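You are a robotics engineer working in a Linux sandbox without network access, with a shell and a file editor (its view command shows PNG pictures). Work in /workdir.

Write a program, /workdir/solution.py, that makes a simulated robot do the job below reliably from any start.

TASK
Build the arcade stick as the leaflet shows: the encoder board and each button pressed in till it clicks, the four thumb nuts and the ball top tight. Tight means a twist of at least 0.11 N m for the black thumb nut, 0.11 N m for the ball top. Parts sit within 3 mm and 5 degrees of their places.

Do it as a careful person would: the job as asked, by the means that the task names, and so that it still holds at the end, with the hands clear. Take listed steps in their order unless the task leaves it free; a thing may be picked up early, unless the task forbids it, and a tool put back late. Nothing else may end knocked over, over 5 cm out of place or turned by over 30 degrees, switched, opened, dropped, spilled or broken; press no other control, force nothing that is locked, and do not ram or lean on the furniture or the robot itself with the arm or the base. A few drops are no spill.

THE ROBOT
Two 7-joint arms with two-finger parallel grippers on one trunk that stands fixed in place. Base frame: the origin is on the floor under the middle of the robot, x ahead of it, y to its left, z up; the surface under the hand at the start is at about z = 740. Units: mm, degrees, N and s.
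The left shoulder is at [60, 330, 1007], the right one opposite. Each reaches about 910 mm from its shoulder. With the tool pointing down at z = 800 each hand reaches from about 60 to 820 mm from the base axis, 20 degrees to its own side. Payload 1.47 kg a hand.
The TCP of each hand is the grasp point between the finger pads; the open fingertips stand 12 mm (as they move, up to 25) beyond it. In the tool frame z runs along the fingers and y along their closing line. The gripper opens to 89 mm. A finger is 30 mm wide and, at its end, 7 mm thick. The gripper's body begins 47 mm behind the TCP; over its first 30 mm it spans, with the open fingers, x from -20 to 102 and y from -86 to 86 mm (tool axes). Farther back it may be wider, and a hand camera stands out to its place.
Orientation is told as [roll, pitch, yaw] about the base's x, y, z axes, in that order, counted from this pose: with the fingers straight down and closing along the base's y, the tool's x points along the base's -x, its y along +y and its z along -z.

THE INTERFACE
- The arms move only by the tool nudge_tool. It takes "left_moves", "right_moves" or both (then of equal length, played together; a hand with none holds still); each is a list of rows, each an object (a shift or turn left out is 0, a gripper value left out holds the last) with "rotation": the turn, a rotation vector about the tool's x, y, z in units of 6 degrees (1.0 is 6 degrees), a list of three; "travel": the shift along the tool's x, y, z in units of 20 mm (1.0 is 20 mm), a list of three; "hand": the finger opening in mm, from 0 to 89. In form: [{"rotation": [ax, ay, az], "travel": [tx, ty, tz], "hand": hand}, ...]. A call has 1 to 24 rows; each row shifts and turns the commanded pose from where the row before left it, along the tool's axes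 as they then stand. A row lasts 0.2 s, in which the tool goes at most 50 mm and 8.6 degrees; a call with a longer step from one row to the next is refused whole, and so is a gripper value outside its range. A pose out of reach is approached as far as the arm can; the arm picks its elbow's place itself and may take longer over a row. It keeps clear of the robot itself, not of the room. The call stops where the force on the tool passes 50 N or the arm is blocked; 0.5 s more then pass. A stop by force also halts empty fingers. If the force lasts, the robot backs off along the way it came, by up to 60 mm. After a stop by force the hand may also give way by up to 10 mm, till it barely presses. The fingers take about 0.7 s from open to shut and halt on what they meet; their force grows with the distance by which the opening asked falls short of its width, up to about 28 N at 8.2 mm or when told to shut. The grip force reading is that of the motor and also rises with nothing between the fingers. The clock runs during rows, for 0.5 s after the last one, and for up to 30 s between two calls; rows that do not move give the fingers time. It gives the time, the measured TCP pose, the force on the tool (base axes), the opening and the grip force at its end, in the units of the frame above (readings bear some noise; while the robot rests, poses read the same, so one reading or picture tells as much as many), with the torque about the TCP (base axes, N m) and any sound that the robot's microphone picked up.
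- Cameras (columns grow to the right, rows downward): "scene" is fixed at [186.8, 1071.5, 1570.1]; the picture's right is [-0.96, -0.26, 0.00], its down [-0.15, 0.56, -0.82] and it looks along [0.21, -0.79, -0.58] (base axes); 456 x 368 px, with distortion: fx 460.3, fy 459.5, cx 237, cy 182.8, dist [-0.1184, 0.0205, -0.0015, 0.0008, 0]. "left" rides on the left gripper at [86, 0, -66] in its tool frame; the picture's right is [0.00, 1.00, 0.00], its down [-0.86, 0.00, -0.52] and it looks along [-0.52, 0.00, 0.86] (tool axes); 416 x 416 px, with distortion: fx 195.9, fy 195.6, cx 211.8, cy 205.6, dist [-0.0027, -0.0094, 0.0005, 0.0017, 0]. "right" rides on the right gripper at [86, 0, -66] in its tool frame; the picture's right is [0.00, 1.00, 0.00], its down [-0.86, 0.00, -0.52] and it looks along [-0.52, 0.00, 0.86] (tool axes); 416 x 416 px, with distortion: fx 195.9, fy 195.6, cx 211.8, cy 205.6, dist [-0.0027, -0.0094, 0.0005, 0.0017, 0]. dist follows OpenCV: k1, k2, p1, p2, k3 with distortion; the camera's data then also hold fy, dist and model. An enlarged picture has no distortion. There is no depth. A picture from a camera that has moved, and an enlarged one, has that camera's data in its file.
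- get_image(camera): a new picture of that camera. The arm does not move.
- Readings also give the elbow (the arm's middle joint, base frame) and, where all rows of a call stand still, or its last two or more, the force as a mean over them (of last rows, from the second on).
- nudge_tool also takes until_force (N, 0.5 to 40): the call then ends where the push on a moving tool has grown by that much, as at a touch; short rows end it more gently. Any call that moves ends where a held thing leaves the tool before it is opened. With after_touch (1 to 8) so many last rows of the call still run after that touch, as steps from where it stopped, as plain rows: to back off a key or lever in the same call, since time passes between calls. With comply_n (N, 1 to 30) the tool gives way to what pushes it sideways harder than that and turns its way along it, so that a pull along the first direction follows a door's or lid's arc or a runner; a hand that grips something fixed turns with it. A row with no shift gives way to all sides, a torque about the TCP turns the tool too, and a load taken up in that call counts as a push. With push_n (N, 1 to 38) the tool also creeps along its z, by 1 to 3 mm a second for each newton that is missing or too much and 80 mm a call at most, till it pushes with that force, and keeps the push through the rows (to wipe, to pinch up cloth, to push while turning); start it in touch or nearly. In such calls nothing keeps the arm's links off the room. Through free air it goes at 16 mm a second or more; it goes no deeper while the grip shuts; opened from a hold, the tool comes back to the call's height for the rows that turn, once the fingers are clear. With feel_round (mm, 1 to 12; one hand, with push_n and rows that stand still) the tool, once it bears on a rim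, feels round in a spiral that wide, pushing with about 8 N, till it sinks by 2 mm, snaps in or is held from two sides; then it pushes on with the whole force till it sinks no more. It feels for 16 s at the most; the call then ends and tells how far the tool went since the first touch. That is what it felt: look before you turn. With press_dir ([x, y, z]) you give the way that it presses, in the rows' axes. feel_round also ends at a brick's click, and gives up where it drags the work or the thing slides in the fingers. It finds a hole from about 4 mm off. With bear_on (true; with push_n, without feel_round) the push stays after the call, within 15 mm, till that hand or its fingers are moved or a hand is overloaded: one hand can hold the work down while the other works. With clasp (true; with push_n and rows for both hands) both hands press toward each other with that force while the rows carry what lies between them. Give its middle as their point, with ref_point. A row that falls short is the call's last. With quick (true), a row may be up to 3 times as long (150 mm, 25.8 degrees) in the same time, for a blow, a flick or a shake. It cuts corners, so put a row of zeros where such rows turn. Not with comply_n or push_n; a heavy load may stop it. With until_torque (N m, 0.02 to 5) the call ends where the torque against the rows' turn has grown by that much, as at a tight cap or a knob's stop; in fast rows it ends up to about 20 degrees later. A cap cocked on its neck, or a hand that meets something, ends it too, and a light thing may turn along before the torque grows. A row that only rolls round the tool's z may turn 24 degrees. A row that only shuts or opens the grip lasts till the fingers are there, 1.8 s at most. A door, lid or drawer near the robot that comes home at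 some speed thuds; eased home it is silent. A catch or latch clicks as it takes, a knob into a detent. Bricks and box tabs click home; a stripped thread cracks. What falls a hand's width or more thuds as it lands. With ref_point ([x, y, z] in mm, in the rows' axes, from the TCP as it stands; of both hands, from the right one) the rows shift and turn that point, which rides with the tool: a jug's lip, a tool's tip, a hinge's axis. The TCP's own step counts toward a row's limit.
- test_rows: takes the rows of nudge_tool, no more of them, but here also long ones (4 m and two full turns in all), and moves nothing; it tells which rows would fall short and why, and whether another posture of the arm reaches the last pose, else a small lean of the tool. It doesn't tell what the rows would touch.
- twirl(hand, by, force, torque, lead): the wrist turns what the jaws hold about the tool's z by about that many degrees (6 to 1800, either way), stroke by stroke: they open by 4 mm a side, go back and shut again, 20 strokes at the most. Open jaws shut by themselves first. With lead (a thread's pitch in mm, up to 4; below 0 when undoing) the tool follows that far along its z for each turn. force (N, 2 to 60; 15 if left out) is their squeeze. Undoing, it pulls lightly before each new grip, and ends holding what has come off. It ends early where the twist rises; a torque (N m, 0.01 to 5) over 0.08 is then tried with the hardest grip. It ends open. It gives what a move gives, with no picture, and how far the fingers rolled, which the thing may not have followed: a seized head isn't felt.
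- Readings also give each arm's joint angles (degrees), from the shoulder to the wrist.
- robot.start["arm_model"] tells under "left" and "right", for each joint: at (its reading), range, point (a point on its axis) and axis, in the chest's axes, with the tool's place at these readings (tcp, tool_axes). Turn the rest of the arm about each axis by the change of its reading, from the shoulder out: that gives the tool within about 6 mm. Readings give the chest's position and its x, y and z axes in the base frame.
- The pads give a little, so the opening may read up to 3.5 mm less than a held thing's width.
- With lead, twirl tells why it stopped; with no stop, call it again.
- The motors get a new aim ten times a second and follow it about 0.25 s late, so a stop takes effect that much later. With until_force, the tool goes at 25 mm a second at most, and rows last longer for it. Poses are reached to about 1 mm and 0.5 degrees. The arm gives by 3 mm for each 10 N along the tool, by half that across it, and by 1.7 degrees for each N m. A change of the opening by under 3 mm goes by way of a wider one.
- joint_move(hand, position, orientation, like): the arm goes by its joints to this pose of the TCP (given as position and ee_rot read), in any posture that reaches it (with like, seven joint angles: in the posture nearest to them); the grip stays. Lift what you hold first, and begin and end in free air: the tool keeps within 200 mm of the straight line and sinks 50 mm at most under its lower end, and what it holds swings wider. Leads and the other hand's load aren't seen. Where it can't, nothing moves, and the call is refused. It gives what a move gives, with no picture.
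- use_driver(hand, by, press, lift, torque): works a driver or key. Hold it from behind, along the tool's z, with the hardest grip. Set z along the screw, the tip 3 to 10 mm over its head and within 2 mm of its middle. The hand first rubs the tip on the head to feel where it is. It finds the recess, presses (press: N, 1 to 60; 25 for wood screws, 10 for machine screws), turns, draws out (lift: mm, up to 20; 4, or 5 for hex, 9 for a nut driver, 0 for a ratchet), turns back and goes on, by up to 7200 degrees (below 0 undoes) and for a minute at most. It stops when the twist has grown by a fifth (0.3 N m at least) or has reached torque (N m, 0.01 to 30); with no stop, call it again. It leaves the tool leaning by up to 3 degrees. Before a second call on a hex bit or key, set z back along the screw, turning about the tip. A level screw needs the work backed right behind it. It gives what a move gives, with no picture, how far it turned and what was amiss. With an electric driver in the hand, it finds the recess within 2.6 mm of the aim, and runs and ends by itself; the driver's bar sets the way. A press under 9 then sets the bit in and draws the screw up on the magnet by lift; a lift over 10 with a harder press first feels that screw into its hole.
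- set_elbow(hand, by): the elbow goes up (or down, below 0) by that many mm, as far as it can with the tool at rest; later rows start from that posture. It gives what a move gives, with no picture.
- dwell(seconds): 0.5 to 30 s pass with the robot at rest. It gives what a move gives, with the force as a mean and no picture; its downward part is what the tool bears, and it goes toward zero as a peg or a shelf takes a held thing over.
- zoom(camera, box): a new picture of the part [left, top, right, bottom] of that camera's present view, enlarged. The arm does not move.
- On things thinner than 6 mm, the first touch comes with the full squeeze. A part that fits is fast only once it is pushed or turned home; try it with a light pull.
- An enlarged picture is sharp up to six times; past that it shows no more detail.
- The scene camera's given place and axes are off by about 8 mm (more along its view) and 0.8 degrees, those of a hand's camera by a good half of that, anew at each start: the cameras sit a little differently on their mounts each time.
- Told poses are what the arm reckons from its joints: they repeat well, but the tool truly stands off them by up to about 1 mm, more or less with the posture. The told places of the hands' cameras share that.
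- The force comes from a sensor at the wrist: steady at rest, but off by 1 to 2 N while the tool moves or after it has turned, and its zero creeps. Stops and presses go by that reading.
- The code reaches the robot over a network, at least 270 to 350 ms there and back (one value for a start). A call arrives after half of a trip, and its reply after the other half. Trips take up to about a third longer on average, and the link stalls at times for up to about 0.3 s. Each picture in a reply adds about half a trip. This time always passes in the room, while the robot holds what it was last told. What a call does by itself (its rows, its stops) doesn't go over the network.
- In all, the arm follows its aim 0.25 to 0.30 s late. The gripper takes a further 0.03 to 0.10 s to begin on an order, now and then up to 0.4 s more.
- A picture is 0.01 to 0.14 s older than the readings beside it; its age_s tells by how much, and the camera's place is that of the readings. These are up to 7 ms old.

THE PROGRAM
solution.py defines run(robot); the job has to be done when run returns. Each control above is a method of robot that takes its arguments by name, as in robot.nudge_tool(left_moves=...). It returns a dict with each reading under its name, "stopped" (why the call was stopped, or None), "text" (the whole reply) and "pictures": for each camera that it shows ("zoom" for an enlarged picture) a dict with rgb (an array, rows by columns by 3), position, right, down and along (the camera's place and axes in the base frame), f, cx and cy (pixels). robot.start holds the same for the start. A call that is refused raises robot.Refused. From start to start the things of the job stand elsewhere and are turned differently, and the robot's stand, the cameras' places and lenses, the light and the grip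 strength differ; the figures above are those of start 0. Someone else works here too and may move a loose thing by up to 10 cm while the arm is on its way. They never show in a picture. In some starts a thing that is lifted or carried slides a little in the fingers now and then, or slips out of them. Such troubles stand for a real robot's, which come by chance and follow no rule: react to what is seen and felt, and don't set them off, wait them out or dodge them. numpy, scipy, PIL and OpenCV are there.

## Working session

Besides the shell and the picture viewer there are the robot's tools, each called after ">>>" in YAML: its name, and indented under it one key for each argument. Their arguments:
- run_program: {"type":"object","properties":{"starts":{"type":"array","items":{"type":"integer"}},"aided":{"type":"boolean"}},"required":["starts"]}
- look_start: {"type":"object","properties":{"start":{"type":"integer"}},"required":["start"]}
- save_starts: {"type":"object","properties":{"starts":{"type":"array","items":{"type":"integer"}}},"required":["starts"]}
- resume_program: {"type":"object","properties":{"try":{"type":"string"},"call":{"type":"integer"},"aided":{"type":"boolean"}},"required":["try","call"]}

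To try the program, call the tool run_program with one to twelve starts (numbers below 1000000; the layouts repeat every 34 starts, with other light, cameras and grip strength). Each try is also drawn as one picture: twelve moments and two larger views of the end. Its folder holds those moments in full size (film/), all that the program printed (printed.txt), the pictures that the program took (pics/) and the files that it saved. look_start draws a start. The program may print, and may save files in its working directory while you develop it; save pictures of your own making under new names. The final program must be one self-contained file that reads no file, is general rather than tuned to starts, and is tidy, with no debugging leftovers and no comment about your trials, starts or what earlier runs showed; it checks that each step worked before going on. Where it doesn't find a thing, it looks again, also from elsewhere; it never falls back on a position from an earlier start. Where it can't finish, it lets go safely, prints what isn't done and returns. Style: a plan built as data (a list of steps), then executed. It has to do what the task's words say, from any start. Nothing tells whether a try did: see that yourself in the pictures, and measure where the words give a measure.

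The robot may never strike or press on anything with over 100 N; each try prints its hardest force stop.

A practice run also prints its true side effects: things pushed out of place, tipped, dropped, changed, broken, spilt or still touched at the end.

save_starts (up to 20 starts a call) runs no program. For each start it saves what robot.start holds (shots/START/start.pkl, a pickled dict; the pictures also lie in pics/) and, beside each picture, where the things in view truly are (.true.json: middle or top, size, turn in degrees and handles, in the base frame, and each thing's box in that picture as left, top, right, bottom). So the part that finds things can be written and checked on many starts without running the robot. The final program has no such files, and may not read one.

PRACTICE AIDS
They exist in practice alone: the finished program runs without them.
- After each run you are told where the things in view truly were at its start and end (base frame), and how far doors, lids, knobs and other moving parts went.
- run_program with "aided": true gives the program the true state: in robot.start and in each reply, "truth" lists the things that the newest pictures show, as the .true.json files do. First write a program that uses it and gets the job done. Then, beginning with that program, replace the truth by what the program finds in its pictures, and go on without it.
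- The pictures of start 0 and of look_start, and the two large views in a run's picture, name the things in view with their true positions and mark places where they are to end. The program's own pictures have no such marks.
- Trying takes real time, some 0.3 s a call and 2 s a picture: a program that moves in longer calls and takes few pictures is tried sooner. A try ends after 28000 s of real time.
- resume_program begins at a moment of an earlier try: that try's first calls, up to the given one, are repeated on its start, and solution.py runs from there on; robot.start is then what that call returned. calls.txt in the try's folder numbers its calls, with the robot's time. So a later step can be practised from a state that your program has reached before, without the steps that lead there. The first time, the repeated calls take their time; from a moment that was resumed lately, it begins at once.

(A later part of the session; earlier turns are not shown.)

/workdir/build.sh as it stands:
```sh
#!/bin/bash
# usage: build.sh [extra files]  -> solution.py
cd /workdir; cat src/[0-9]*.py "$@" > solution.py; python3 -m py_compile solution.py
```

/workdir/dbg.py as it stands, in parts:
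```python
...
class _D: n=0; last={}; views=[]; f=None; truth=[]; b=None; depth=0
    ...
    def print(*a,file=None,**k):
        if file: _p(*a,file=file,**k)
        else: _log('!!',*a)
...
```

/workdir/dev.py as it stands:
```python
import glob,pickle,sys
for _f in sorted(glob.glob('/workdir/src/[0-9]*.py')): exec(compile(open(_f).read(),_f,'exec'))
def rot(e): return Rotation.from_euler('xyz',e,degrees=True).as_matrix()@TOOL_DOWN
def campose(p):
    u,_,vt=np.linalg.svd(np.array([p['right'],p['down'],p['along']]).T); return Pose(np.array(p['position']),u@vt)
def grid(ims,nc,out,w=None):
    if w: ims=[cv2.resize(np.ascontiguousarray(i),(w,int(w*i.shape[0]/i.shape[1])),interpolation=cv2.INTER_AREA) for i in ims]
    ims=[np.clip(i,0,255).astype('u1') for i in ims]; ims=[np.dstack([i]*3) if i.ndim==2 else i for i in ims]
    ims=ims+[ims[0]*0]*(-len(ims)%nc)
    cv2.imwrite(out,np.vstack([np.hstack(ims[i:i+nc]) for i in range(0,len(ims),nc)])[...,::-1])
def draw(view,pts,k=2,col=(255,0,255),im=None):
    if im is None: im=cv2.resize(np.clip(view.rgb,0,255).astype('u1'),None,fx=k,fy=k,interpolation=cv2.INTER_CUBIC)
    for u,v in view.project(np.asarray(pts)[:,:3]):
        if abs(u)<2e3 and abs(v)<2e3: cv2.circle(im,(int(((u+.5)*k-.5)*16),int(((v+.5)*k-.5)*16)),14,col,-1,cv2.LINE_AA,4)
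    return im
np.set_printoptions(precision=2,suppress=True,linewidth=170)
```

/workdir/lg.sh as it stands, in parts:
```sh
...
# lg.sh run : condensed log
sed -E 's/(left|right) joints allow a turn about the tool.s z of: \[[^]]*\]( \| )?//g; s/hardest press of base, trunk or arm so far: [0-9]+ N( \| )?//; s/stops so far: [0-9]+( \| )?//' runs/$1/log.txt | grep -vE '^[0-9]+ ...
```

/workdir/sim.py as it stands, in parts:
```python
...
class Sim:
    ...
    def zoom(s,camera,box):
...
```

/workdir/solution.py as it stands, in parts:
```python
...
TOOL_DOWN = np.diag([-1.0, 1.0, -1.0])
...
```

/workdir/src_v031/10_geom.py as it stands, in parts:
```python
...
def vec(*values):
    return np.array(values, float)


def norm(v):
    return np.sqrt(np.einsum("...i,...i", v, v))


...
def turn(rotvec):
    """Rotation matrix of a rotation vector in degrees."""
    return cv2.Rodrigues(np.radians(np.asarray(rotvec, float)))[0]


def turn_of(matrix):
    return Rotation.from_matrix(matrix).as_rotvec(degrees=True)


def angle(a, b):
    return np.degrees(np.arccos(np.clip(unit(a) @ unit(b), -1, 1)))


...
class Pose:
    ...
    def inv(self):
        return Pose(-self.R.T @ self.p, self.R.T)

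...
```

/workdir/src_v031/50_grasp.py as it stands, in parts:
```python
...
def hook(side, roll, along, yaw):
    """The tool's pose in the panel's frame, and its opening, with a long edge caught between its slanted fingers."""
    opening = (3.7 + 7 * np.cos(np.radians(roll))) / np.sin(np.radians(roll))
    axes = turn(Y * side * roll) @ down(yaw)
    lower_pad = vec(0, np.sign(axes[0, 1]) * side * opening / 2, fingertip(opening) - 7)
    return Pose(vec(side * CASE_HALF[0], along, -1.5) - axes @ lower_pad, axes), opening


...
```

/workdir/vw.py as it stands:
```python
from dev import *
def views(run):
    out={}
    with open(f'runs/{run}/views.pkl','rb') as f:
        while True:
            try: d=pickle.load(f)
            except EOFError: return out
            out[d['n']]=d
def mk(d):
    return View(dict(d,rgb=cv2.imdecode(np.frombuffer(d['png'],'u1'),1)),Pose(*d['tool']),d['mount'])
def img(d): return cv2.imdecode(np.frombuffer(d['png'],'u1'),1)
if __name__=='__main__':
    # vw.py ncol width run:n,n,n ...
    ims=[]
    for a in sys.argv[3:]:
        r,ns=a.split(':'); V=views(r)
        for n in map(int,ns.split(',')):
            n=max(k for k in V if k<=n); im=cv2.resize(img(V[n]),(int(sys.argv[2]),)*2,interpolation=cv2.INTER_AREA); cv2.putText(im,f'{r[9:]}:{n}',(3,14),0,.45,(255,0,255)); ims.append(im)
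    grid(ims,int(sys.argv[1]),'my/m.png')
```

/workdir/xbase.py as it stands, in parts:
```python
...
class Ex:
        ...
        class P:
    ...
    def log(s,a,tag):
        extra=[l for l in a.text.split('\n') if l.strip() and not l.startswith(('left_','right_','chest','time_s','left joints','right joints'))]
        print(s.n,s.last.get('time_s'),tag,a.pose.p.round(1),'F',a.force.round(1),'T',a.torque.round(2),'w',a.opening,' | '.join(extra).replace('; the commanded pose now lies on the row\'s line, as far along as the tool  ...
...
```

```bash
cd /workdir; cat > t.py <<'E'
from ev import *
np.set_printoptions(suppress=True,precision=1)
import re,glob
for r in sorted(glob.glob('runs/0[23][491]_start*')):
    r=r[5:]
    if r[:3] not in('024','029','031'): continue
    L=open(f'runs/{r}/log.txt').read().split('\n'); V=views(r); out=[]
    for l in L:
        m=re.match(r'(\d+) \d+s sight \[ *([-\d.]+) +([-\d.]+) +([-\d.]+) *\]y([-\d.]+).* ([\d.]+)>',l)
        if m:
            n=int(m[1]); a,b=V[n-1],V[n]; pa,pb=Pose(*a['tcp']),Pose(*b['tcp'])
            if not out: out.append(f"({m[2][:3]},{m[3][:3]}) roll{angle(pa.axis,-Z):.0f},{angle(pb.axis,-Z):.0f}")
            out.append(f"z{float(m[4]):.0f}:{norm(pa.p-pb.p):.1f}/{pa.p[2]-pb.p[2]:.1f}"+('DROP' if float(m[6])<.2 else ''))
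    print(r[:3],r[9:],' '.join(out))
E
python3 t.py; python3 vw.py 4 330 031_start36:132,133,135,136 031_start81:132,133,135,136
```

```text
024 11 (457,345) roll18,18 z774:159.7/1.3 z784:146.2/0.6 z870:148.5/1.4 z831:148.3/-0.6
024 13 (407,445) roll18,22 z774:163.7/0.0 z784:151.5/3.5 z866:153.9/5.9 z870:154.2/1.8 z832:154.3/-2.0
024 16 (408,345) roll18,18 z774:158.8/0.1 z784:146.6/2.2 z869:147.8/1.2 z831:147.9/-0.1
024 21 
024 22 (408,395) roll18,22 z774:163.7/-1.0 z784:152.0/3.8 z870:152.7/2.6 z830:152.9/1.4
024 24 (458,345) roll18,22 z774:163.5/0.4 z784:152.9/3.5 z870:151.9/2.8 z830:152.1/0.1
024 28 (408,395) roll18,18 z774:159.6/0.3 z784:147.2/3.1 z867:149.6/5.6 z870:149.9/2.8 z832:149.9/0.0
024 3 (458,345) roll18,22 z775:164.5/-0.1 z785:153.6/3.0 z870:153.8/0.5 z831:153.8/3.0
024 32 (408,395) roll18,18 z775:158.7/0.8 z785:147.0/3.5 z870:148.3/1.3 z831:149.0/1.6
024 33 (407,394) roll18,18 z775:159.6/0.3 z785:147.6/3.1 z869:148.0/1.7 z830:148.2/0.0
024 7 (408,345) roll18,22 z774:163.5/-0.2 z784:151.9/3.5 z870:153.0/2.1 z832:153.1/1.5
024 8 (457,344) roll18,22 z774:164.0/-0.2 z784:152.3/3.0 z870:152.3/1.3 z832:151.8/-0.2
029 34 (408,345) roll18,18 z774:159.3/-0.2 z784:146.9/2.1 z790:148.2/1.5 z870:148.1/-1.4 z830:148.2/-0.3
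029 35 (457,345) roll18,18 z774:159.7/-0.7 z784:149.3/3.9 z774:159.9/-0.6 z784:147.1/2.7 z869:147.7/-0.3 z829:147.8/-0.3
029 52 (407,395) roll18,18 z774:158.8/0.4 z784:146.9/2.0 z870:147.5/-0.8 z831:147.3/-0.2
029 53 (408,395) roll18,22 z774:163.1/-0.4 z784:151.7/3.7 z788:153.2/1.3 z869:151.7/-0.6 z830:152.4/1.0
029 54 (408,345) roll18,22 z774:162.9/-0.3 z784:152.7/3.8 z870:152.7/-0.8 z831:152.7/2.2
029 57 (408,445) roll18,22 z774:163.3/-1.1 z784:152.2/3.7 z795:151.5/1.4DROP z774:159.2/-0.5 z784:145.0/3.2 z782:147.8/4.8DROP z774:163.4/-0.1 z784:152.6/2.8 z793:151.7/4.1DROP z774:159.4/-0.5 z784:147.4/3.0 z794:149.4/0.4 z870:148.2/-0.7 z831:148.1/0.2
029 59 (457,344) roll18,18 z775:160.0/0.7 z785:146.8/2.2 z870:147.1/-0.3 z830:146.9/1.2
029 60 (408,395) roll18,22 z774:163.7/0.5 z782:152.9/4.2 z784:152.0/1.0 z869:152.0/-0.6 z830:151.9/2.7
029 61 (458,295) roll18,18 z774:159.8/-0.1 z784:146.9/3.1 z870:147.7/-2.3 z830:147.4/-1.0
029 63 (407,395) roll18,22 z774:162.9/0.1 z784:152.8/4.5 z869:153.0/-1.7 z828:152.8/4.2
029 64 (408,395) roll18,22 z775:162.3/0.1 z785:152.2/3.2 z870:152.5/-0.3 z829:152.6/-0.7
029 65 (457,345) roll18,22 z774:163.9/1.0 z784:152.4/2.6 z869:152.5/-0.1 z829:152.5/0.2
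031 128 (407,394) roll18,18 z774:159.7/-1.1 z784:146.3/2.8 z792:148.2/3.4 z870:147.4/-1.0 z830:146.8/-0.4
031 36 (408,395) roll18,22 z774:163.0/0.0 z784:151.1/3.2 z798:150.8/0.2DROP z774:158.1/-0.4 z784:146.9/2.8 z796:146.6/1.1DROP z774:158.5/0.6 z784:146.5/1.3 z868:148.3/2.6 z870:146.7/0.0 z829:146.8/0.1
031 37 (457,344) roll18,22 z774:163.3/0.0 z784:151.8/2.1 z795:154.2/1.0 z870:151.2/0.5 z830:150.9/2.5
031 39 (407,394) roll18,18 z774:159.3/-0.5 z784:146.6/3.2 z794:148.0/1.2 z870:147.4/-1.0 z830:147.1/1.4
031 41 (407,345) roll18,18 z774:160.2/-0.3 z784:147.2/3.3 z869:147.8/-0.4 z829:147.7/0.9
031 45 (458,345) roll18,18 z774:159.5/0.3 z784:146.6/2.4 z869:148.8/-0.7DROP
031 49 (407,394) roll18,22 z774:163.4/-0.5 z784:151.5/2.9 z794:152.7/2.5 z869:152.0/-0.5 z829:152.0/1.3
031 51 (407,395) roll18,22 z774:163.4/0.1 z784:151.0/3.6 z791:153.1/3.3 z869:151.2/0.3 z830:151.7/-0.4
031 58 (458,345) roll18,22 z774:163.1/0.4 z784:151.1/2.7 z792:152.9/0.4 z869:154.0/2.6 z869:153.6/-0.1 z833:153.3/2.1
031 62 
031 81 (407,445) roll18,22 z776:162.2/1.1 z786:151.7/4.5 z800:151.9/3.6DROP z775:160.1/-0.1 z785:147.3/4.1 z793:148.8/4.3 z870:147.8/0.4 z832:148.1/1.2
031 89 (407,394) roll18,18 z775:158.9/0.1 z785:146.5/2.5 z797:148.0/2.1 z870:146.7/-0.3 z830:146.9/0.2
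```

View /workdir/my/m.png

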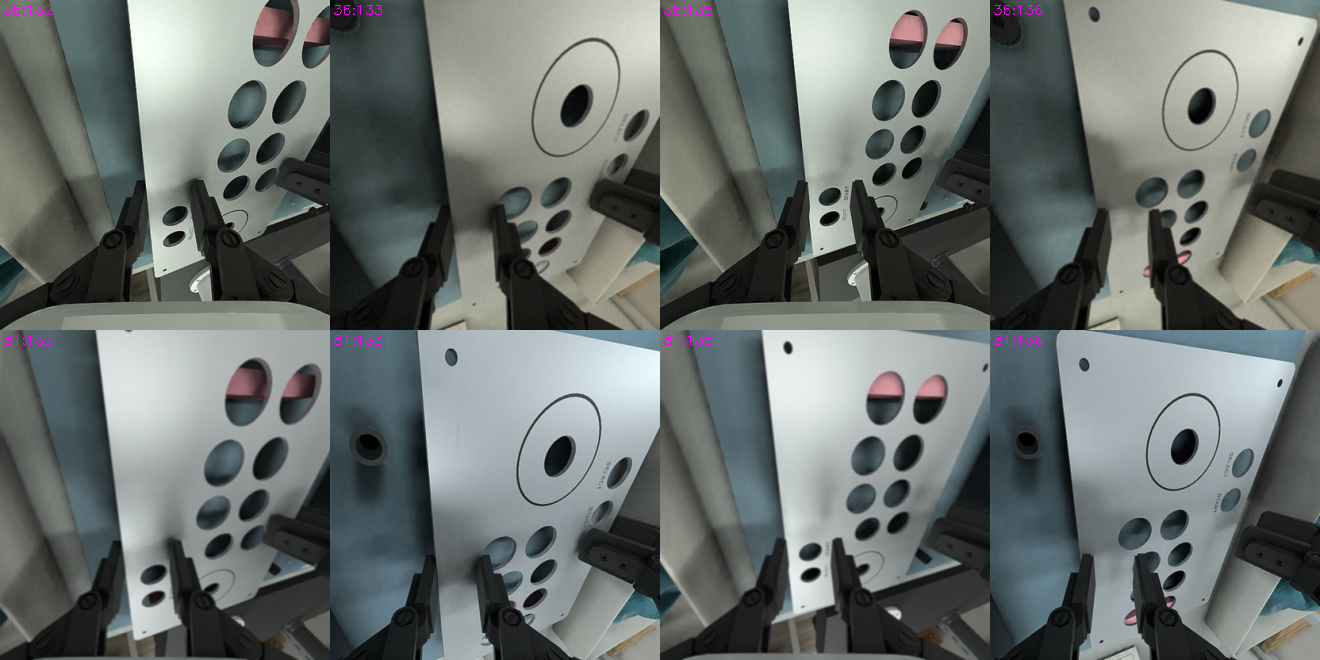

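```bash
cd /workdir; for r in 030_start47 030_start55 030_start91 030_start60; do echo "## $r"; grep -A1 'nudge_tool stopped in row.*left the tool' runs/$r/log.txt | grep -v '^--' | sed -E 's/  +/ /g; s/\[ /[/g; s/: the held.*//; s/nudge_tool stopped in//; s/^[0-9]+ [0-9]+s//' | paste - - | cut -c1-110; done; grep PAN runs/030_start57/log.txt | head -5 | cut -c1-220; cat src/45_room.py
```

```text
## 030_start47
  row 4 (right hand)	 move [407.5 445.9 826.6]y90.3t0 -3 8 -> False 
  row 13 (right hand)	 move [407.5 445.9 774.6]y90.3t0 -5 4 -> False 
  row 7 (right hand)	 move [407.5 445.9 774.6]y90.3t0 3 1 -> False 
  row 5 (right hand)	 move [407.5 445.9 784.6]y90.3t0 -3 2 -> False 
  row 3 (left hand)	 move [407.5 445.9 784.6]y90.3t0 -6.50 2 -> False 
  row 3 (left hand)	 move [407.5 445.9 784.6]y90.3t0 -5 2 -> False 
## 030_start55
  row 7 (right hand)	 move [407.9 395.1 774. ]y89.9t0 3 1 -> False 
  row 5 (right hand)	 move [407.9 395.1 784. ]y89.9t0 -4 2 -> False 
  row 4 (right hand)	 move [407.9 395.1 774. ]y89.9t0 3 1 -> False 
  row 9 (right hand)	 move [407.9 395.1 774. ]y89.9t0 3 1 -> False 
  row 5 (right hand)	 move [407.9 395.1 774. ]y89.9t0 3 1 -> False 
  row 7 (right hand)	 move [407.9 395.1 774. ]y89.9t0 3 1 -> False 
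  row 8 (right hand)	 move [407.9 395.1 774. ]y89.9t0 3 1 -> False 
## 030_start91
  row 5 (right hand)	 move [408.2 445.4 774.4]y90.4t0 3 1 -> False 
  row 3 (right hand)	 move [408.2 445.4 826.4]y90.4t0 -3 4 -> False 
  row 4 (right hand)	 move [408.2 445.4 826.4]y90.4t0 -5 8 -> False 
  row 9 (right hand)	 move [408.2 445.4 774.4]y90.4t0 3 1 -> False 
  row 5 (right hand)	 move [408.2 445.4 774.4]y90.4t0 3 1 -> False 
  row 4 (right hand)	 move [408.2 445.4 774.4]y90.4t0 -4 4 -> False 
## 030_start60
  row 3 (right hand)	 move [407.7 395.5 773.7]y90.0t0 -5 4 -> False 
  row 3 (right hand)	 move [407.7 395.5 773.7]y90.0t0 -3 4 -> False 
  row 3 (right hand)	 move [407.7 395.5 773.7]y90.0t0 -4 4 -> False 
  row 3 (right hand)	 move [407.7 395.5 773.7]y90.0t0 -5 4 -> False 
66 144s !! PAN -3 8 False Fy [ 6.  -6.6] [ 4.9 -5.2] [ 2.1 -3.1] Fz -3.3 -3.5 span 151.4 151.8 154.1 o [34.3, 27.7] j3 3.9
73 157s !! PAN -5 8 True Fy [ 9.9 -9.3] [ 8.5 -8.9] [ 8.5 -8.5] Fz -3.2 -2.9 span 151.6 152.0 151.9 o [35.1, 28.5] j3 4.6
78 170s !! PAN -3 4 True Fy [ 5.9 -6.5] [ 5.  -4.9] [ 5.2 -5.3] Fz -3.1 -3.0 span 152.6 152.7 152.6 o [34.7, 28.1] j3 5.9
83 182s !! PAN -4 8 True Fy [ 6.5 -6.5] [ 5.5 -5.4] [ 5.9 -5.8] Fz -3.0 -3.1 span 152.5 152.6 152.4 o [34.7, 28.1] j3 4.8
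88 194s !! PAN -3 8 True Fy [ 5.  -4.6] [ 4.5 -4.2] [ 4.1 -4.3] Fz -3.1 -3.1 span 153.6 153.8 153.5 o [33.9, 28.1] j3 6.1


# ---------------------------------------------------------------- keeping clear

@cache
def hand_points(opening):
    """Points on the outside of the hand in the tool frame, and the margin that each one needs."""
    half, tip = opening / 2, fingertip(opening)

    def mirrored(xs, ys, zs):
        return [(x, s * y, z) for x in xs for y in ys for z in zs for s in (-1, 1)]
    fingers = (mirrored((-15.7, -10, -5, 0, 5, 10, 15.7), (half, half + 6.5), (tip,))
               + mirrored((-15.7, 15.7), (half, half + 6.5), (tip - 12, tip - 25, tip - 38))
               + mirrored((-8, 0, 8), (half + 12.5,), (tip - 7, tip - 22, tip - 38)))
    body = (mirrored((-15, 15), (half + 18,), (tip - 42,)) + mirrored((-7, 7), (half + 32, half + 47), (tip - 55,))
            + mirrored((-30, -15, 0, 15, 30), (8, 24, 46), (-47,)) + mirrored((-64, -48), (6, 18), (-78,))
            + mirrored((70, 86, 102), (6, 17), (-56,)) + mirrored((112,), (17,), (-85,))
            + mirrored((-64, 45), (35,), (-130, -250)))
    return np.array(fingers + body, float), np.repeat([0.0, 6.0], [len(fingers), len(body)])


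def clearance(blocks, pose, opening):
    """The least gap between the hand and the blocks, up to 30 mm."""
    points, margins = hand_points(round(opening))
    points = pose(points)
    lowest = points[:, 2].min()
    return min([30.0] + [(block.distance(points) - margins).min() for block in blocks
                         if block.top > lowest - 36 and block.aside(pose.p) < 200])


def swing_gap(arm, route, blocks):
    """The least gap that the arm leaves when its joints take it evenly from pose to pose of the route."""
    gap, start = np.inf, arm.joints
    for end in map(arm.chain.solve, route):
        if end is None:
            return -np.inf
        for joints in np.linspace(start, end, int(np.abs(end - start).max() / 15) + 6)[1:]:
            tool, points, _ = arm.chain.forward(joints)
            gap = min(gap, arm.chain.wall_gap(points), clearance(blocks, tool, arm.opening))
        start = end
    return gap


def low_over(blocks, poses, arm):
    """The poses at the heights at which the hand and its load just pass the blocks, rising and sinking only once."""
    hand, margins = hand_points(round(arm.opening))
    heights = []
    for pose in poses:
        load = replace(arm.held, pose=pose @ arm.held.pose)
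        points = np.vstack([pose(hand), load.foot])
        reach = 8 + np.r_[margins, norm((load.hull - load.foot)[:, :2]).max()]
        drops = 9 + pose.p[2] - points[:, 2]
        heights.append(max((block.top + drops[block.aside(points) < reach]).max(initial=0) for block in blocks))
    heights = maximum_filter1d(heights, 3)
    heights = np.minimum(np.maximum.accumulate(heights), np.maximum.accumulate(heights[::-1])[::-1])
    return [Pose(vec(*pose.p[:2], height), pose.R) for pose, height in zip(poses, heights)]


class Room:
    """The table as far as it is known: the work mat's fixtures round the case, and the parts."""

    def __init__(self, case, arms):
        self.case = self.mat = case
        self.columns = [Block(Pose(arm.chain.shoulder + Z * 400), radius=70) for arm in arms]
        self.loose, self.fitted = [], {}
        self.sought = BOARD     # the kind of part that is needed next
        self.changed = []       # places round which something has moved
        self.empty = []         # places where a guess came to nothing
        for arm in arms:
            arm.chain.corner = case([*CORNER, 0])[:2]

    def box(self, xs, ys, top):
        return Block(self.mat @ Pose(vec(np.mean(xs), np.mean(ys), top)), (np.ptp(xs) / 2, np.ptp(ys) / 2))

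    def has(self, kind):
        return any(thing.kind is kind for thing in self.fitted.values())

    @property
    def closed(self):
        return self.has(PANEL)

    @property
    def likely(self):
        return [thing for thing in self.loose if thing.score > (0.45 if thing.kind in SMALL_PARTS else 0.55)]

    @property
    def grounds(self):
        """What a part can lie on: the case, the mat and the table."""
        return [Block(self.case + Z * (DECK if self.closed else FLOOR), CASE_HALF),
                self.box(*MAT_EXTENT, MAT), self.box(*TABLE_EXTENT, TABLE)]

    @property
    def holes(self):
        """The button holes that are open in the deck."""
        places = [self.case([*hole, DECK]) for hole in sum(LARGE_HOLES.values(), SMALL_HOLES)] * self.closed
        return [Block(Pose(place), radius=15) for place in places
                if all(norm(thing.pose.p - place) > 10 for thing in self.fitted.values() if thing.kind.profile)]

    @property
    def walls(self):
        if self.closed:
            return self.grounds[:1]
        ends = corners(CASE_HALF[0] - 2, CASE_HALF[1] - 2)
        walls = [Block(self.case @ Pose((a + b) / 2), np.abs(a - b)[:2] / 2 + 2)
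                 for a, b in zip(ends, np.roll(ends, 1, 0))]
        posts = [Block(self.case @ Pose(vec(*stud, 0)), radius=7) for stud in STUDS]
        return walls + posts + [Block(self.case @ Pose(vec(*SHAFT, -33)), (30, 30))]

    def levels(self, point):
        """The heights at which something may rest near the point."""
        blocks = self.grounds + [self.box(*stand) for stand in STANDS]
        cover = max((block.top for block in blocks if block.aside(point) < -14), default=0)
        sunk = [self.case.p[2] + DECK - BUTTON_DEPTH] * any(hole.aside(point) < -5 for hole in self.holes)
        perched = [self.case.p[2] + FLOOR + 12] * (not self.closed and self.at_shaft(point))
        return [block.top for block in blocks if block.aside(point) < 14 and block.top >= cover] + sunk + perched

    def at_shaft(self, point):
        return bool(norm(self.case.inv(point)[:2] - SHAFT) < 30)

    def foot_of(self, view, point):
        """Where a small thing would stand that is seen in the direction of the point."""
        for ground in self.grounds:
            place = view.on_level(view.project(point), ground.top + 8)
            if ground.aside(place) < 0:
                return place - Z * 8
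        return None

    def obstacles(self, target=None):
        """All that stands on the mat or round it, but the target; what stands round it begins beyond the target."""
        own = self.mat.inv(target.hull) if target else np.zeros((1, 3))
        low, high = own.min(0), own.max(0)
        leaflet = max(MAT_EXTENT[0][1], high[0] + 12)
        blocks = [self.box((leaflet + 20 * k, 700), LEAFLET_SPAN, MAT + 25 * k + 15) for k in range(10)]
        blocks += [self.box(TABLE_EXTENT[0], (-900, min(TRAY_EDGE, low[1] + 4)), TABLE + 40),
                   self.box(TABLE_EXTENT[0], (max(BASKET_EDGE, high[1] - 4), 900), TABLE + 60),
                   self.box((-900, 900), (-1200, CORNER[1] + 15), 2000),
                   *self.walls, *self.columns]
        blocks += [Block(self.case @ Pose(vec(*stud, 12)), radius=3) for stud in STUDS]
        blocks += [self.box(*stand) for stand in STANDS]
        things = self.likely + list(self.fitted.values())
        return blocks + [block for thing in things if thing is not target for block in thing.blocks]

    def blocks(self, target=None):
        return self.grounds + self.obstacles(target)

    def hides(self, thing, eye):
        """Whether much of the thing is hidden from that place."""
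        sight = np.linspace(thing.hull, eye, 40)[2:]
        return np.mean(np.any([block.distance(sight) < 0 for block in self.obstacles(thing)], axis=(0, 1))) > 0.4

    def above(self, pose, held=None):
        """The tool's pose, raised till the hand and its load are higher than all parts."""
        points = hand_points(20)[0] if held is None else np.vstack([hand_points(20)[0], held.hull])
        ceiling = max([self.case.p[2] + 42] + [thing.hull[:, 2].max() for thing in self.fitted.values()]) + 10
        return pose + Z * max(0, ceiling - pose(points)[:, 2].min())

    def overhang(self, thing):
        """The shift that takes the thing from under the rims of the tray and the basket."""
        ys = self.mat.inv(thing.hull)[:, 1]
        return self.mat.R[:, 1] * np.clip(max(0, TRAY_EDGE - ys.min()) + min(0, BASKET_EDGE - ys.max()), -6, 6)

    def ways(self, start, end, radius):
        """Lines over the table for a load of that radius, first those where a fall would do least harm."""
        gully = self.box((CASE_HALF[0], LEAFLET_FOOT), (-CASE_HALF[1], CASE_HALF[1]), MAT)
        perils = 4 * self.holes + 2 * [gully] + self.grounds[:1] * (1 if self.closed else 2)
        perils += [thing.blocks[0] for thing in self.likely] + [self.box(*stand) for stand in STANDS]

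        def risk(line):
            edges = [np.abs(block.aside(line)) for block in self.grounds[:1] * 2 + self.grounds]
            return len(line) + np.sum(np.less(edges + [block.aside(line) for block in perils], radius + 4))

        def through(*stops):
            ends = [start, *stops, end]
            legs = [np.linspace(a, b, int(norm((b - a)[:2]) / 16) + 2)[1:] for a, b in zip(ends, ends[1:])]
            return np.vstack([start, *legs])

        ring, own = vec(*CASE_HALF, 0) + radius + 14, self.case.inv(end)
        gates = [[]] + [[self.case(np.where(way, way * ring, own))] for way in (X, -X, Y, -Y)]
        stations = self.case(corners(*ring[:2]))
        lines = [through(*stops, *gate) for count in range(3) for stops in itertools.permutations(stations, count)
                 for gate in gates]
        return sorted(lines, key=risk)

    def move_case(self, case):
        for thing in self.fitted.values():
            thing.pose = case @ self.case.inv @ thing.pose
        self.case = case

    def is_fitted(self, thing):
        """Whether the thing is likely no more than a part that has been fitted."""
        def alike(other):
            looks = (other.colour, "gray", "white") + ("black",) * (other.kind is not LARGE)
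            return other.kind in (thing.kind, NUT, LARGE, SMALL) and (thing.colour in looks or not thing.kind.colours)
        return any(norm((thing.pose.p - other.pose.p)[:2]) < (other.kind.size[0] / 2 if other.kind.profile else 10)
                   for other in filter(alike, self.fitted.values()))

    def note(self, thing):
        """Enters a guess at a loose part, unless a better one of its class is in its place."""
        kinds = SMALL_PARTS if thing.kind in SMALL_PARTS else [thing.kind]
        rivals = [other for other in self.loose if other.kind in kinds and other.overlaps(thing)]
        if all(thing.score > other.score for other in rivals) and not self.is_fitted(thing):
            self.loose = [other for other in self.loose if other not in rivals] + [thing]

    def settle(self, thing):
        """Enters a part that is known for sure, in the stead of all guesses that it rules out."""
        def ruled_out(other):
            if other.kind is thing.kind and thing.kind not in SMALL_PARTS:
                return True
            if other.score >= SURE:
                return norm(other.pose.p - thing.pose.p) < 10
            return other.overlaps(thing) and (other.kind in SMALL_PARTS or other.score < 0.55)
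        thing.score = SURE
        self.loose = [other for other in self.loose if not ruled_out(other)] + [thing]

    def forget(self, thing):
        self.loose = [other for other in self.loose if other is not thing]

    def scan(self, view):
        """Enters all that looks like a part in a view from above."""
        things = [single_thing(view, kind, self.mat.p[2] + level)
                  for kind, levels in SINGLE_LEVELS.items() if not self.has(kind) for level in levels]
        leaflet = self.box((LEAFLET_FOOT, 900), LEAFLET_SPAN, TABLE)
        panels = [thing for thing in things + self.loose if thing.kind is PANEL and thing.score > 0.5]
        covers = [leaflet] + [panel.blocks[0] for panel in panels]
        feet = [self.foot_of(view, place) for place in blobs(view, self.mat.p[2] + MAT + 8)]
        feet = [foot for foot in feet if foot is not None and all(cover.aside(foot) > 0 for cover in covers)]
        things += [small_thing(view, foot) for foot in feet if self.closed or self.grounds[0].aside(foot) > 0]
        things += large_things(view, self.sought, feet)
        for thing in sorted(things, key=doubt):
            thing.score *= 0.7 ** sum(norm((place - thing.pose.p)[:2]) < 9 for place in self.empty)
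            if thing.kind in (LEVER, WASHER) and self.at_shaft(thing.pose.p):
                thing.score *= 0.6      # their empty seats look much like them
            if thing.score > 0.33 and self.grounds[-1].aside(thing.pose.p) < 0 < leaflet.aside(thing.pose.p):
                self.note(thing)
```

```bash
cd /workdir; cat > t.py <<'E'
from ev import *
np.set_printoptions(suppress=True,precision=1)
import re,glob
for r in ['031_start36','031_start81','031_start45','031_start49','031_start89']:
    L=open(f'runs/{r}/log.txt').read().split('\n'); V=views(r); print(r); first=None
    for l in L:
        m=re.match(r'(\d+) \d+s sight \[ *([-\d.]+) +([-\d.]+) +([-\d.]+) *\]y([-\d.]+).* ([\d.]+)>',l)
        if m:
            n=int(m[1]); P=Pose(vec(*map(float,m.groups()[1:4])),turn(Z*float(m[5])))
            if P.p[2]>825 and r!='031_start45': continue
            o=[]
            for d in (V[n-1],V[n]):
                t=P.inv@Pose(*d['tcp']); side=np.sign(t.p[0]); roll=min((18,22,26,30),key=lambda a:abs(a-angle(t.axis,-Z)))
                h=min((hook(side,roll,4.5,y)[0] for y in (90,270)),key=t.turn_to)
                o.append(f"{(t.p-h.p)*[side,1,1]} r{turn_of(t.R@h.R.T)}")
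            print(' ',n,P.p[2],*o,m[6])
E
python3 t.py; sed -n '129,136p' runs/031_start36/calls.txt; cat xbase.py | head -20
```

```text
031_start36
  125 773.8 [ 4.9  0.2 30.3] r[-0.1  0.1  0.2] [ 4.4 -0.6 30.5] r[-0.  -0.   0.1] 0.54
  133 783.8 [-1.4 -0.1 -0. ] r[-0.3 -0.3  0.4] [-1.2 -1.5 -3. ] r[-0.   0.5  0. ] 0.41
  136 797.8 [-1.8 -0.1 -0. ] r[-0.3 -0.5  0.2] [-1.1 -0.6 -0. ] r[-0.2  0.6 -0.2] 0.09
  167 774.1 [ 4.4  0.3 29.4] r[-0.1  0.1 -0. ] [ 4.6 -0.7 29.8] r[-0.2  0.1  0.1] 0.52
  175 784.1 [-0.9 -0.7 -0.2] r[-0.3 -0.2  0.3] [-1.3 -1.2 -3. ] r[-0.1  0.3 -0.1] 0.40
  178 796.2 [-1.5 -0.   0.6] r[-0.3 -0.4  0.2] [-1.  -0.1 -0.5] r[-0.3  0.5 -0.2] 0.09
  208 774.1 [ 4.8 -0.2 29.9] r[0.1 0.3 0.1] [ 4.6 -0.5 29.3] r[ 0.   0.3 -0.1] 0.53
  216 784.1 [-1.4 -0.6  0.2] r[ 0.  -0.1  0.3] [-1.2 -0.5 -1.1] r[-0.2  0.3 -0.1] 0.38
031_start81
  125 775.5 [ 3.9  0.  29.8] r[-0.1 -0.3  0.1] [ 4.6 -0.2 28.9] r[ 0.1 -0.2 -0.1] 0.57
  133 785.5 [-0.1 -0.5  1.4] r[-0.2 -0.8  0.3] [-2.  -1.3 -2.9] r[ 0.3 -0.1 -0. ] 0.51
  136 799.5 [-1.5  0.7  1.7] r[-0.3 -0.9  0.2] [-0.3  0.8 -1.7] r[ 0.2  0.2 -0.1] 0.08
  167 775.3 [ 5.6  8.2 29.9] r[0.2 0.1 0. ] [ 5.4  8.  30. ] r[-0.   0.2  0.1] 0.58
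  175 785.3 [-0.8  7.2  1.1] r[ 0.1 -0.3  0.3] [-1.1  6.9 -3. ] r[0.1 0.6 0.1] 0.48
  178 792.8 [-0.6  7.9  2.2] r[ 0.  -0.5  0.3] [ 0.2  8.9 -2.1] r[0.3 1.2 0. ] 0.48
031_start45
  153 773.5 [ 5.1 -0.2 30.2] r[0.  0.2 0. ] [ 5.3  0.1 29.9] r[ 0.   0.2 -0.2] 0.43
  161 783.5 [-1.3  0.2 -0.3] r[ 0.  -0.2  0.3] [-1.2 -1.3 -2.7] r[ 0.   0.6 -0.3] 0.38
  170 868.7 [ 1.4  5.1 -0.3] r[-0.1 -0.8  1.3] [-1.7  3.3  0.4] r[-0.4  0.8  0.6] 0.09
031_start49
  134 774.2 [ 4.7  0.3 29.2] r[-0.2  0.3  0.2] [ 5.   0.1 29.9] r[-0.2  0.4 -0. ] 0.37
  142 784.2 [-0.5 -0.7  0.2] r[-0.2 -0.3  0.1] [-1.7 -1.7 -2.5] r[-0.1  0.4 -0.1] 0.41
  145 794.3 [-0.8 -0.4  1.2] r[-0.3 -0.4 -0.1] [-0.2 -0.3 -1.1] r[-0.1  0.7 -0.3] 0.34
031_start89
  125 774.6 [ 4.5 -0.1 29.6] r[-0.1  0.3  0.1] [ 5.3 -0.5 29.5] r[ 0.1  0.1 -0.2] 0.48
  133 784.6 [-0.6 -0.3 -0.3] r[-0.2 -0.2  0.5] [-2.  -0.8 -2.8] r[ 0.   0.5 -0.3] 0.45
  136 796.7 [-0.8 -0.1  1.1] r[-0.3 -0.4  0.5] [-0.3 -0.6 -1. ] r[ 0.1  0.8 -0.4] 0.44
129 298.7 s nudge_tool
130 301.9 s nudge_tool
131 303.9 s nudge_tool
132 304.2 s zoom
133 304.7 s zoom
134 306.5 s nudge_tool
135 306.9 s zoom
136 307.4 s zoom

import pickle
class Ex:
    def __init__(s,robot):
        pics=robot.start.setdefault('pictures',{})
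        for k in('left','right'): pics.setdefault(k,dict(rgb=np.zeros((416,416,3)),f=195.9,cx=211.8,cy=205.6))
        pics.setdefault('scene',dict(position=vec(186.8,1071.5,1570.1),right=vec(-.965,-.26,0),down=vec(-.15,.56,-.82),along=vec(.21,-.79,-.58),f=460,cx=237,cy=183))
        s.robot=robot; s.out={}; s.f=open('log.txt','w'); s.L,s.R=Arm(robot,'left'),Arm(robot,'right'); s.n=0
        class P:
            def __getattr__(_,k):
                if k in('start','Refused'): return getattr(robot,k)
                def f(**kw):
                    s.last=getattr(robot,k)(**kw); s.n+=1; return s.last
                return f
        s.P=s.L.robot=s.R.robot=P()
    def log(s,a,tag):
        extra=[l for l in a.text.split('\n') if l.strip() and not l.startswith(('left_','right_','chest','time_s','left joints','right joints'))]
        print(s.n,s.last.get('time_s'),tag,a.pose.p.round(1),'F',a.force.round(1),'T',a.torque.round(2),'w',a.opening,' | '.join(extra).replace('; the commanded pose now lies on the row\'s line, as far along as the tool got','').replace('the force on the tool changed by as much as was asked','UF'),file=s.f,flush=True)
    def shot(s,a,name,*args):
        v=a.look(*(args or (a.pose(Z*25),120))); s.out[name]=dict(s.last['pictures']['zoom'],arm=a.name,tcp=(a.pose.p,a.pose.R),opening=a.opening,truth=s.last.get('truth')); s.save(); return v
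```

```bash
cd /workdir; cat > x_res.py <<'E'
def run(robot):
    np.set_printoptions(suppress=True,precision=1)
    r=robot.start
    def show(tag,r): print(tag,r['time_s'],(r['stopped'] or '')[:40],*[f"{k[0]} {r[k+'_position']} F{r[k+'_wrist_force']} T{r[k+'_wrist_torque']} o{r[k+'_gripper_width']} g{r[k+'_finger_force']}" for k in('left','right')])
    def rows(k,ds,**kw):
        R=Rotation.from_euler("xyz", r[k+"_ee_rot"], degrees=True).as_matrix()@TOOL_DOWN
        return [dict(travel=(R.T@d/20).tolist(),**kw) for d in ds]
    show('start',r)
    for k in('left','right'): robot.zoom(camera=k,box=[100,100,300,300])
    up=[Z*43/6]*6
    VARIANT
E
mk(){ sed "s/VARIANT/$1/" x_res.py > x1.py; ./build.sh x1.py; }
mk "show('A',robot.nudge_tool(left_moves=rows('left',up),right_moves=rows('right',[up[0]+[-1.5,0,3]]+up[1:])))"; tail -3 solution.py
```

```text
    for k in('left','right'): robot.zoom(camera=k,box=[100,100,300,300])
    up=[Z*43/6]*6
    show('A',robot.nudge_tool(left_moves=rows('left',up),right_moves=rows('right',[up[0]+[-1.5,0,3]]+up[1:])))
```

>>> resume_program:
  try: "031_start36"
  call: 131

```text
start 36: the program ran to its end; ended at 307 s after 3 calls; force stops 0; side effects: none; picture: runs/032_start36/film.png
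truly, at the start (base frame, mm): lever unit middle [608.0, -272.0, 786.0], turned 3.0 degrees; button panel middle [408.0, 395.0, 774.0], turned 0.0 degrees; shaft sleeve middle [400.0, -148.0, 767.0], turned 8.0 degrees; dust washer middle [286.0, -5.0, 764.0], turned -90.0 degrees; encoder board middle [534.0, -126.0, 759.0], turned -83.0 degrees; black thumb nut middle [209.0, 73.0, 747.0], turned 102.0 degrees; black thumb nut middle [512.0, 270.0, 758.0], turned -112.0 degrees; black thumb nut middle [294.0, 278.0, 758.0], turned -60.0 degrees; black thumb nut middle [546.0, 273.0, 758.0], turned 64.0 degrees; large button middle [634.0, -201.0, 753.0], turned 27.0 degrees; large button middle [243.0, -266.0, 764.0], turned -24.0 degrees; large button middle [551.0, -2.0, 764.0], turned -88.0 degrees; large button middle [462.0, -66.0, 764.0], turned -162.0 degrees; large button middle [288.0, -128.0, 764.0], turned -143.0 degrees; large button middle [342.0, -231.0, 764.0], turned -20.0 degrees; large button middle [450.0, -324.0, 753.0], turned -158.0 degrees
truly, at the end (base frame, mm): lever unit middle [429.0, 183.0, 802.0], turned 90.0 degrees; button panel middle [409.0, 393.0, 774.0], turned 0.0 degrees; shaft sleeve middle [400.0, -148.0, 767.0], turned 8.0 degrees; dust washer middle [286.0, -5.0, 764.0], turned -90.0 degrees; encoder board middle [433.0, 63.0, 767.0], turned -90.0 degrees; black thumb nut middle [209.0, 73.0, 747.0], turned 102.0 degrees; black thumb nut middle [512.0, 270.0, 758.0], turned -112.0 degrees; black thumb nut middle [294.0, 278.0, 758.0], turned -60.0 degrees; black thumb nut middle [546.0, 273.0, 758.0], turned 64.0 degrees; large button middle [634.0, -201.0, 753.0], turned 27.0 degrees; large button middle [243.0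, -266.0, 764.0], turned -24.0 degrees; large button middle [551.0, -2.0, 764.0], turned -88.0 degrees; large button middle [462.0, -66.0, 764.0], turned -162.0 degrees; large button middle [288.0, -128.0, 764.0], turned -143.0 degrees; large button middle [342.0, -231.0, 764.0], turned -20.0 degrees; large button middle [450.0, -324.0, 753.0], turned -158.0 degrees
start 303.9  l [403.6, 468.6, 804.3] F[0.1, 6.7, -1.9] T[0.15, 0.04, -0.03] o34.7 g3.6 r [405.3, 317.3, 801.2] F[0.2, -6.7, -1.0] T[-0.04, 0.01, 0.04] o28.4 g5.4
A 306.4 stopped in row 4 (right hand): the held  l [403.4, 468.3, 818.2] F[0.1, 0.4, 0.1] T[0.04, 0.01, -0.01] o34.0 g0.6 r [403.5, 316.5, 815.3] F[-0.4, -0.8, -0.9] T[0.08, -0.08, -0.01] o33.7 g0.0
```

```bash
cd /workdir; mk(){ sed "s/VARIANT/$1/" x_res.py > x1.py; ./build.sh x1.py; }
mk "for i in range(7): show(i,robot.nudge_tool(left_moves=rows('left',[Z*2]*2),right_moves=rows('right',[Z*2]*2)))"
```

```text
(no output)
```

>>> resume_program:
  try: "031_start36"
  call: 131

```text
start 36: the program ran to its end; ended at 314 s after 9 calls; force stops 0; side effects: stick panel is still touched; picture: runs/033_start36/film.png
truly, at the start (base frame, mm): lever unit middle [608.0, -272.0, 786.0], turned 3.0 degrees; button panel middle [408.0, 395.0, 774.0], turned 0.0 degrees; shaft sleeve middle [400.0, -148.0, 767.0], turned 8.0 degrees; dust washer middle [286.0, -5.0, 764.0], turned -90.0 degrees; encoder board middle [534.0, -126.0, 759.0], turned -83.0 degrees; black thumb nut middle [209.0, 73.0, 747.0], turned 102.0 degrees; black thumb nut middle [512.0, 270.0, 758.0], turned -112.0 degrees; black thumb nut middle [294.0, 278.0, 758.0], turned -60.0 degrees; black thumb nut middle [546.0, 273.0, 758.0], turned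 64.0 degrees; large button middle [634.0, -201.0, 753.0], turned 27.0 degrees; large button middle [243.0, -266.0, 764.0], turned -24.0 degrees; large button middle [551.0, -2.0, 764.0], turned -88.0 degrees; large button middle [462.0, -66.0, 764.0], turned -162.0 degrees; large button middle [288.0, -128.0, 764.0], turned -143.0 degrees; large button middle [342.0, -231.0, 764.0], turned -20.0 degrees; large button middle [450.0, -324.0, 753.0], turned -158.0 degrees
truly, at the end (base frame, mm): lever unit middle [429.0, 183.0, 802.0], turned 90.0 degrees; button panel middle [408.0, 395.0, 811.0], turned 0.0 degrees; dust washer middle [286.0, -5.0, 764.0], turned -90.0 degrees; black thumb nut middle [209.0, 73.0, 747.0], turned 102.0 degrees; black thumb nut middle [294.0, 278.0, 758.0], turned -60.0 degrees; large button middle [634.0, -201.0, 753.0], turned 27.0 degrees; large button middle [551.0, -2.0, 764.0], turned -88.0 degrees; large button middle [288.0, -128.0, 764.0], turned -143.0 degrees; large button middle [342.0, -231.0, 764.0], turned -20.0 degrees; small button middle [288.0, -71.0, 764.0], turned -166.0 degrees; arcade stick case middle [433.0, 105.0, 784.0], turned -90.0 degrees; arcade parts board middle [408.0, 105.0, 756.0], turned -90.0 degrees; teal t-shirt middle [362.0, 690.0, 774.0], its own corners (two of the hem, then the upper outer ends) [[250.0, 724.0, 747.0], [358.0, 633.0, 746.0], [371.0, 648.0, 758.0], [324.0, 765.0, 745.0]], the middle of its top edge [426.0, 661.0, 749.0], 19% lying open; wash basket middle [460.0, 682.0, 775.0], turned -90.0 degrees; teal t-shirt middle [557.0, 675.0, 774.0], its own corners (two of the hem, then the upper outer ends) [[670.0, 640.0, 747.0], [561.0, 732.0, 746.0], [548.0, 717.0, 758.0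], [596.0, 600.0, 745.0]], the middle of its top edge [494.0, 703.0, 749.0], 19% lying open; arcade stick leaflet middle [740.0, 95.0, 873.0], turned -98.0 degrees
start 303.9  l [403.6, 468.6, 804.3] F[0.1, 6.7, -1.9] T[0.15, 0.04, -0.03] o34.7 g3.6 r [405.3, 317.3, 801.2] F[0.2, -6.7, -1.0] T[-0.04, 0.01, 0.04] o28.4 g5.4
0 306.2  l [403.1, 468.2, 808.7] F[0.5, 7.0, -2.5] T[0.1, 0.05, -0.02] o34.7 g3.5 r [405.1, 317.0, 805.3] F[-0.1, -6.8, -1.0] T[0.0, 0.02, 0.04] o28.4 g5.0
1 307.5  l [403.9, 468.3, 813.1] F[0.1, 7.0, -1.7] T[0.14, 0.03, -0.04] o34.7 g3.7 r [405.1, 317.2, 809.2] F[0.4, -6.9, -1.3] T[-0.09, 0.04, 0.02] o28.4 g5.7
2 308.8  l [403.4, 468.3, 816.6] F[-0.1, 6.1, -2.1] T[0.14, -0.03, -0.01] o34.7 g3.3 r [404.8, 316.9, 812.8] F[0.5, -6.3, -1.4] T[-0.07, 0.07, 0.01] o28.1 g4.4
3 310.1  l [403.9, 468.5, 821.1] F[0.4, 6.8, -2.1] T[0.12, 0.01, -0.04] o34.7 g3.0 r [405.6, 316.9, 817.2] F[0.1, -6.9, -0.9] T[0.01, 0.05, 0.05] o28.1 g4.3
4 311.4  l [403.9, 468.3, 824.7] F[-0.1, 6.5, -1.7] T[0.1, 0.03, -0.06] o34.7 g3.2 r [405.4, 317.0, 821.4] F[0.4, -6.5, -1.7] T[-0.06, -0.01, 0.02] o28.1 g3.9
5 312.7  l [403.7, 468.0, 828.6] F[-0.2, 6.3, -1.9] T[0.12, 0.02, -0.05] o34.7 g3.7 r [405.2, 316.4, 825.2] F[0.5, -6.4, -1.4] T[-0.07, 0.02, 0.03] o28.1 g4.4
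6 314.0  l [403.4, 468.1, 832.0] F[-0.1, 6.5, -1.8] T[0.09, 0.04, -0.06] o34.7 g3.8 r [404.9, 316.7, 829.3] F[0.5, -6.5, -1.7] T[-0.1, 0.02, 0.02] o27.5 g3.7
```

```bash
cd /workdir; mk(){ sed "s/VARIANT/$1/" x_res.py > x1.py; ./build.sh x1.py; }
mk "show('B',robot.nudge_tool(left_moves=rows('left',up),right_moves=rows('right',up))); show('d',robot.dwell(seconds=1))"; cat > t.py <<'E'
import re,glob
for r in sorted(glob.glob('runs/0[23][491]_start*')):
    L=open(f'{r}/log.txt').read().split('\n')
    for i,l in enumerate(L):
        if 'has slipped out' in l:
            j=max(k for k in range(i) if ' take ' in L[k])
            st=[x for x in L[j:i] if 'left the tool' in x]
            t0=int(L[j].split()[1][:-1]); n0=int(L[j].split()[0])
            print(r[5:8],r[14:],L[j].split('<')[1][:12],'calls+',int(l.split()[0])-n0,'t+',int(l.split()[1][:-1])-t0,[re.sub(r'.*(nudge_tool|joint_move) (stopped.{0,11}).*',r'\1 \2',x) for x in st])
E
python3 t.py
```

```text
Traceback (most recent call last):
  File "/workdir/t.py", line 3, in <module>
    L=open(f'{r}/log.txt').read().split('\n')
      ~~~~^^^^^^^^^^^^^^^^
FileNotFoundError: [Errno 2] No such file or directory: 'runs/021_start17/log.txt'
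```

>>> resume_program:
  try: "031_start36"
  call: 131

```text
start 36: the program ran to its end; ended at 309 s after 4 calls; force stops 0; side effects: stick panel is still touched; picture: runs/034_start36/film.png
truly, at the start (base frame, mm): lever unit middle [608.0, -272.0, 786.0], turned 3.0 degrees; button panel middle [408.0, 395.0, 774.0], turned 0.0 degrees; shaft sleeve middle [400.0, -148.0, 767.0], turned 8.0 degrees; dust washer middle [286.0, -5.0, 764.0], turned -90.0 degrees; encoder board middle [534.0, -126.0, 759.0], turned -83.0 degrees; black thumb nut middle [209.0, 73.0, 747.0], turned 102.0 degrees; black thumb nut middle [512.0, 270.0, 758.0], turned -112.0 degrees; black thumb nut middle [294.0, 278.0, 758.0], turned -60.0 degrees; black thumb nut middle [546.0, 273.0, 758.0], turned 64.0 degrees; large button middle [634.0, -201.0, 753.0], turned 27.0 degrees; large button middle [243.0, -266.0, 764.0], turned -24.0 degrees; large button middle [551.0, -2.0, 764.0], turned -88.0 degrees; large button middle [462.0, -66.0, 764.0], turned -162.0 degrees; large button middle [288.0, -128.0, 764.0], turned -143.0 degrees; large button middle [342.0, -231.0, 764.0], turned -20.0 degrees; large button middle [450.0, -324.0, 753.0], turned -158.0 degrees
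truly, at the end (base frame, mm): lever unit middle [429.0, 183.0, 802.0], turned 90.0 degrees; button panel middle [408.0, 395.0, 826.0], turned 0.0 degrees; shaft sleeve middle [400.0, -148.0, 767.0], turned 8.0 degrees; dust washer middle [286.0, -5.0, 764.0], turned -90.0 degrees; black thumb nut middle [209.0, 73.0, 747.0], turned 102.0 degrees; black thumb nut middle [294.0, 278.0, 758.0], turned -60.0 degrees; large button middle [634.0, -201.0, 753.0], turned 27.0 degrees; large button middle [288.0, -128.0, 764.0], turned -143.0 degrees; large button middle [342.0, -231.0, 764.0], turned -20.0 degrees; small button middle [288.0, -71.0, 764.0], turned -166.0 degrees; small button middle [317.0, -301.0, 764.0], turned -123.0 degrees; arcade stick case middle [433.0, 105.0, 784.0], turned -90.0 degrees; arcade parts board middle [408.0, 105.0, 756.0], turned -90.0 degrees; teal t-shirt middle [362.0, 690.0, 774.0], its own corners (two of the hem, then the upper outer ends) [[250.0, 724.0, 747.0], [358.0, 633.0, 746.0], [371.0, 648.0, 758.0], [324.0, 765.0, 745.0]], the middle of its top edge [426.0, 661.0, 749.0], 19% lying open; wash basket middle [460.0, 682.0, 775.0], turned -90.0 degrees; teal t-shirt middle [557.0, 675.0, 774.0], its own corners (two of the hem, then the upper outer ends) [[670.0, 640.0, 747.0], [561.0, 732.0, 746.0], [548.0, 717.0, 758.0], [596.0, 600.0, 745.0]], the middle of its top edge [494.0, 703.0, 749.0], 19% lying open
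start 303.9  l [403.6, 468.6, 804.3] F[0.1, 6.7, -1.9] T[0.15, 0.04, -0.03] o34.7 g3.6 r [405.3, 317.3, 801.2] F[0.2, -6.7, -1.0] T[-0.04, 0.01, 0.04] o28.4 g5.4
B 307.0  l [402.9, 468.1, 847.4] F[-0.4, 6.8, -1.5] T[0.14, -0.03, -0.01] o34.7 g3.5 r [404.8, 316.9, 844.1] F[0.2, -6.9, -1.1] T[-0.05, 0.0, 0.01] o28.4 g5.3
d 308.9  l [403.0, 468.1, 847.5] F[-0.2, 6.9, -1.7] T[0.12, 0.0, -0.02] o34.7 g3.5 r [404.9, 317.0, 844.2] F[0.1, -6.7, -1.1] T[-0.07, 0.0, 0.0] o28.4 g5.1
```

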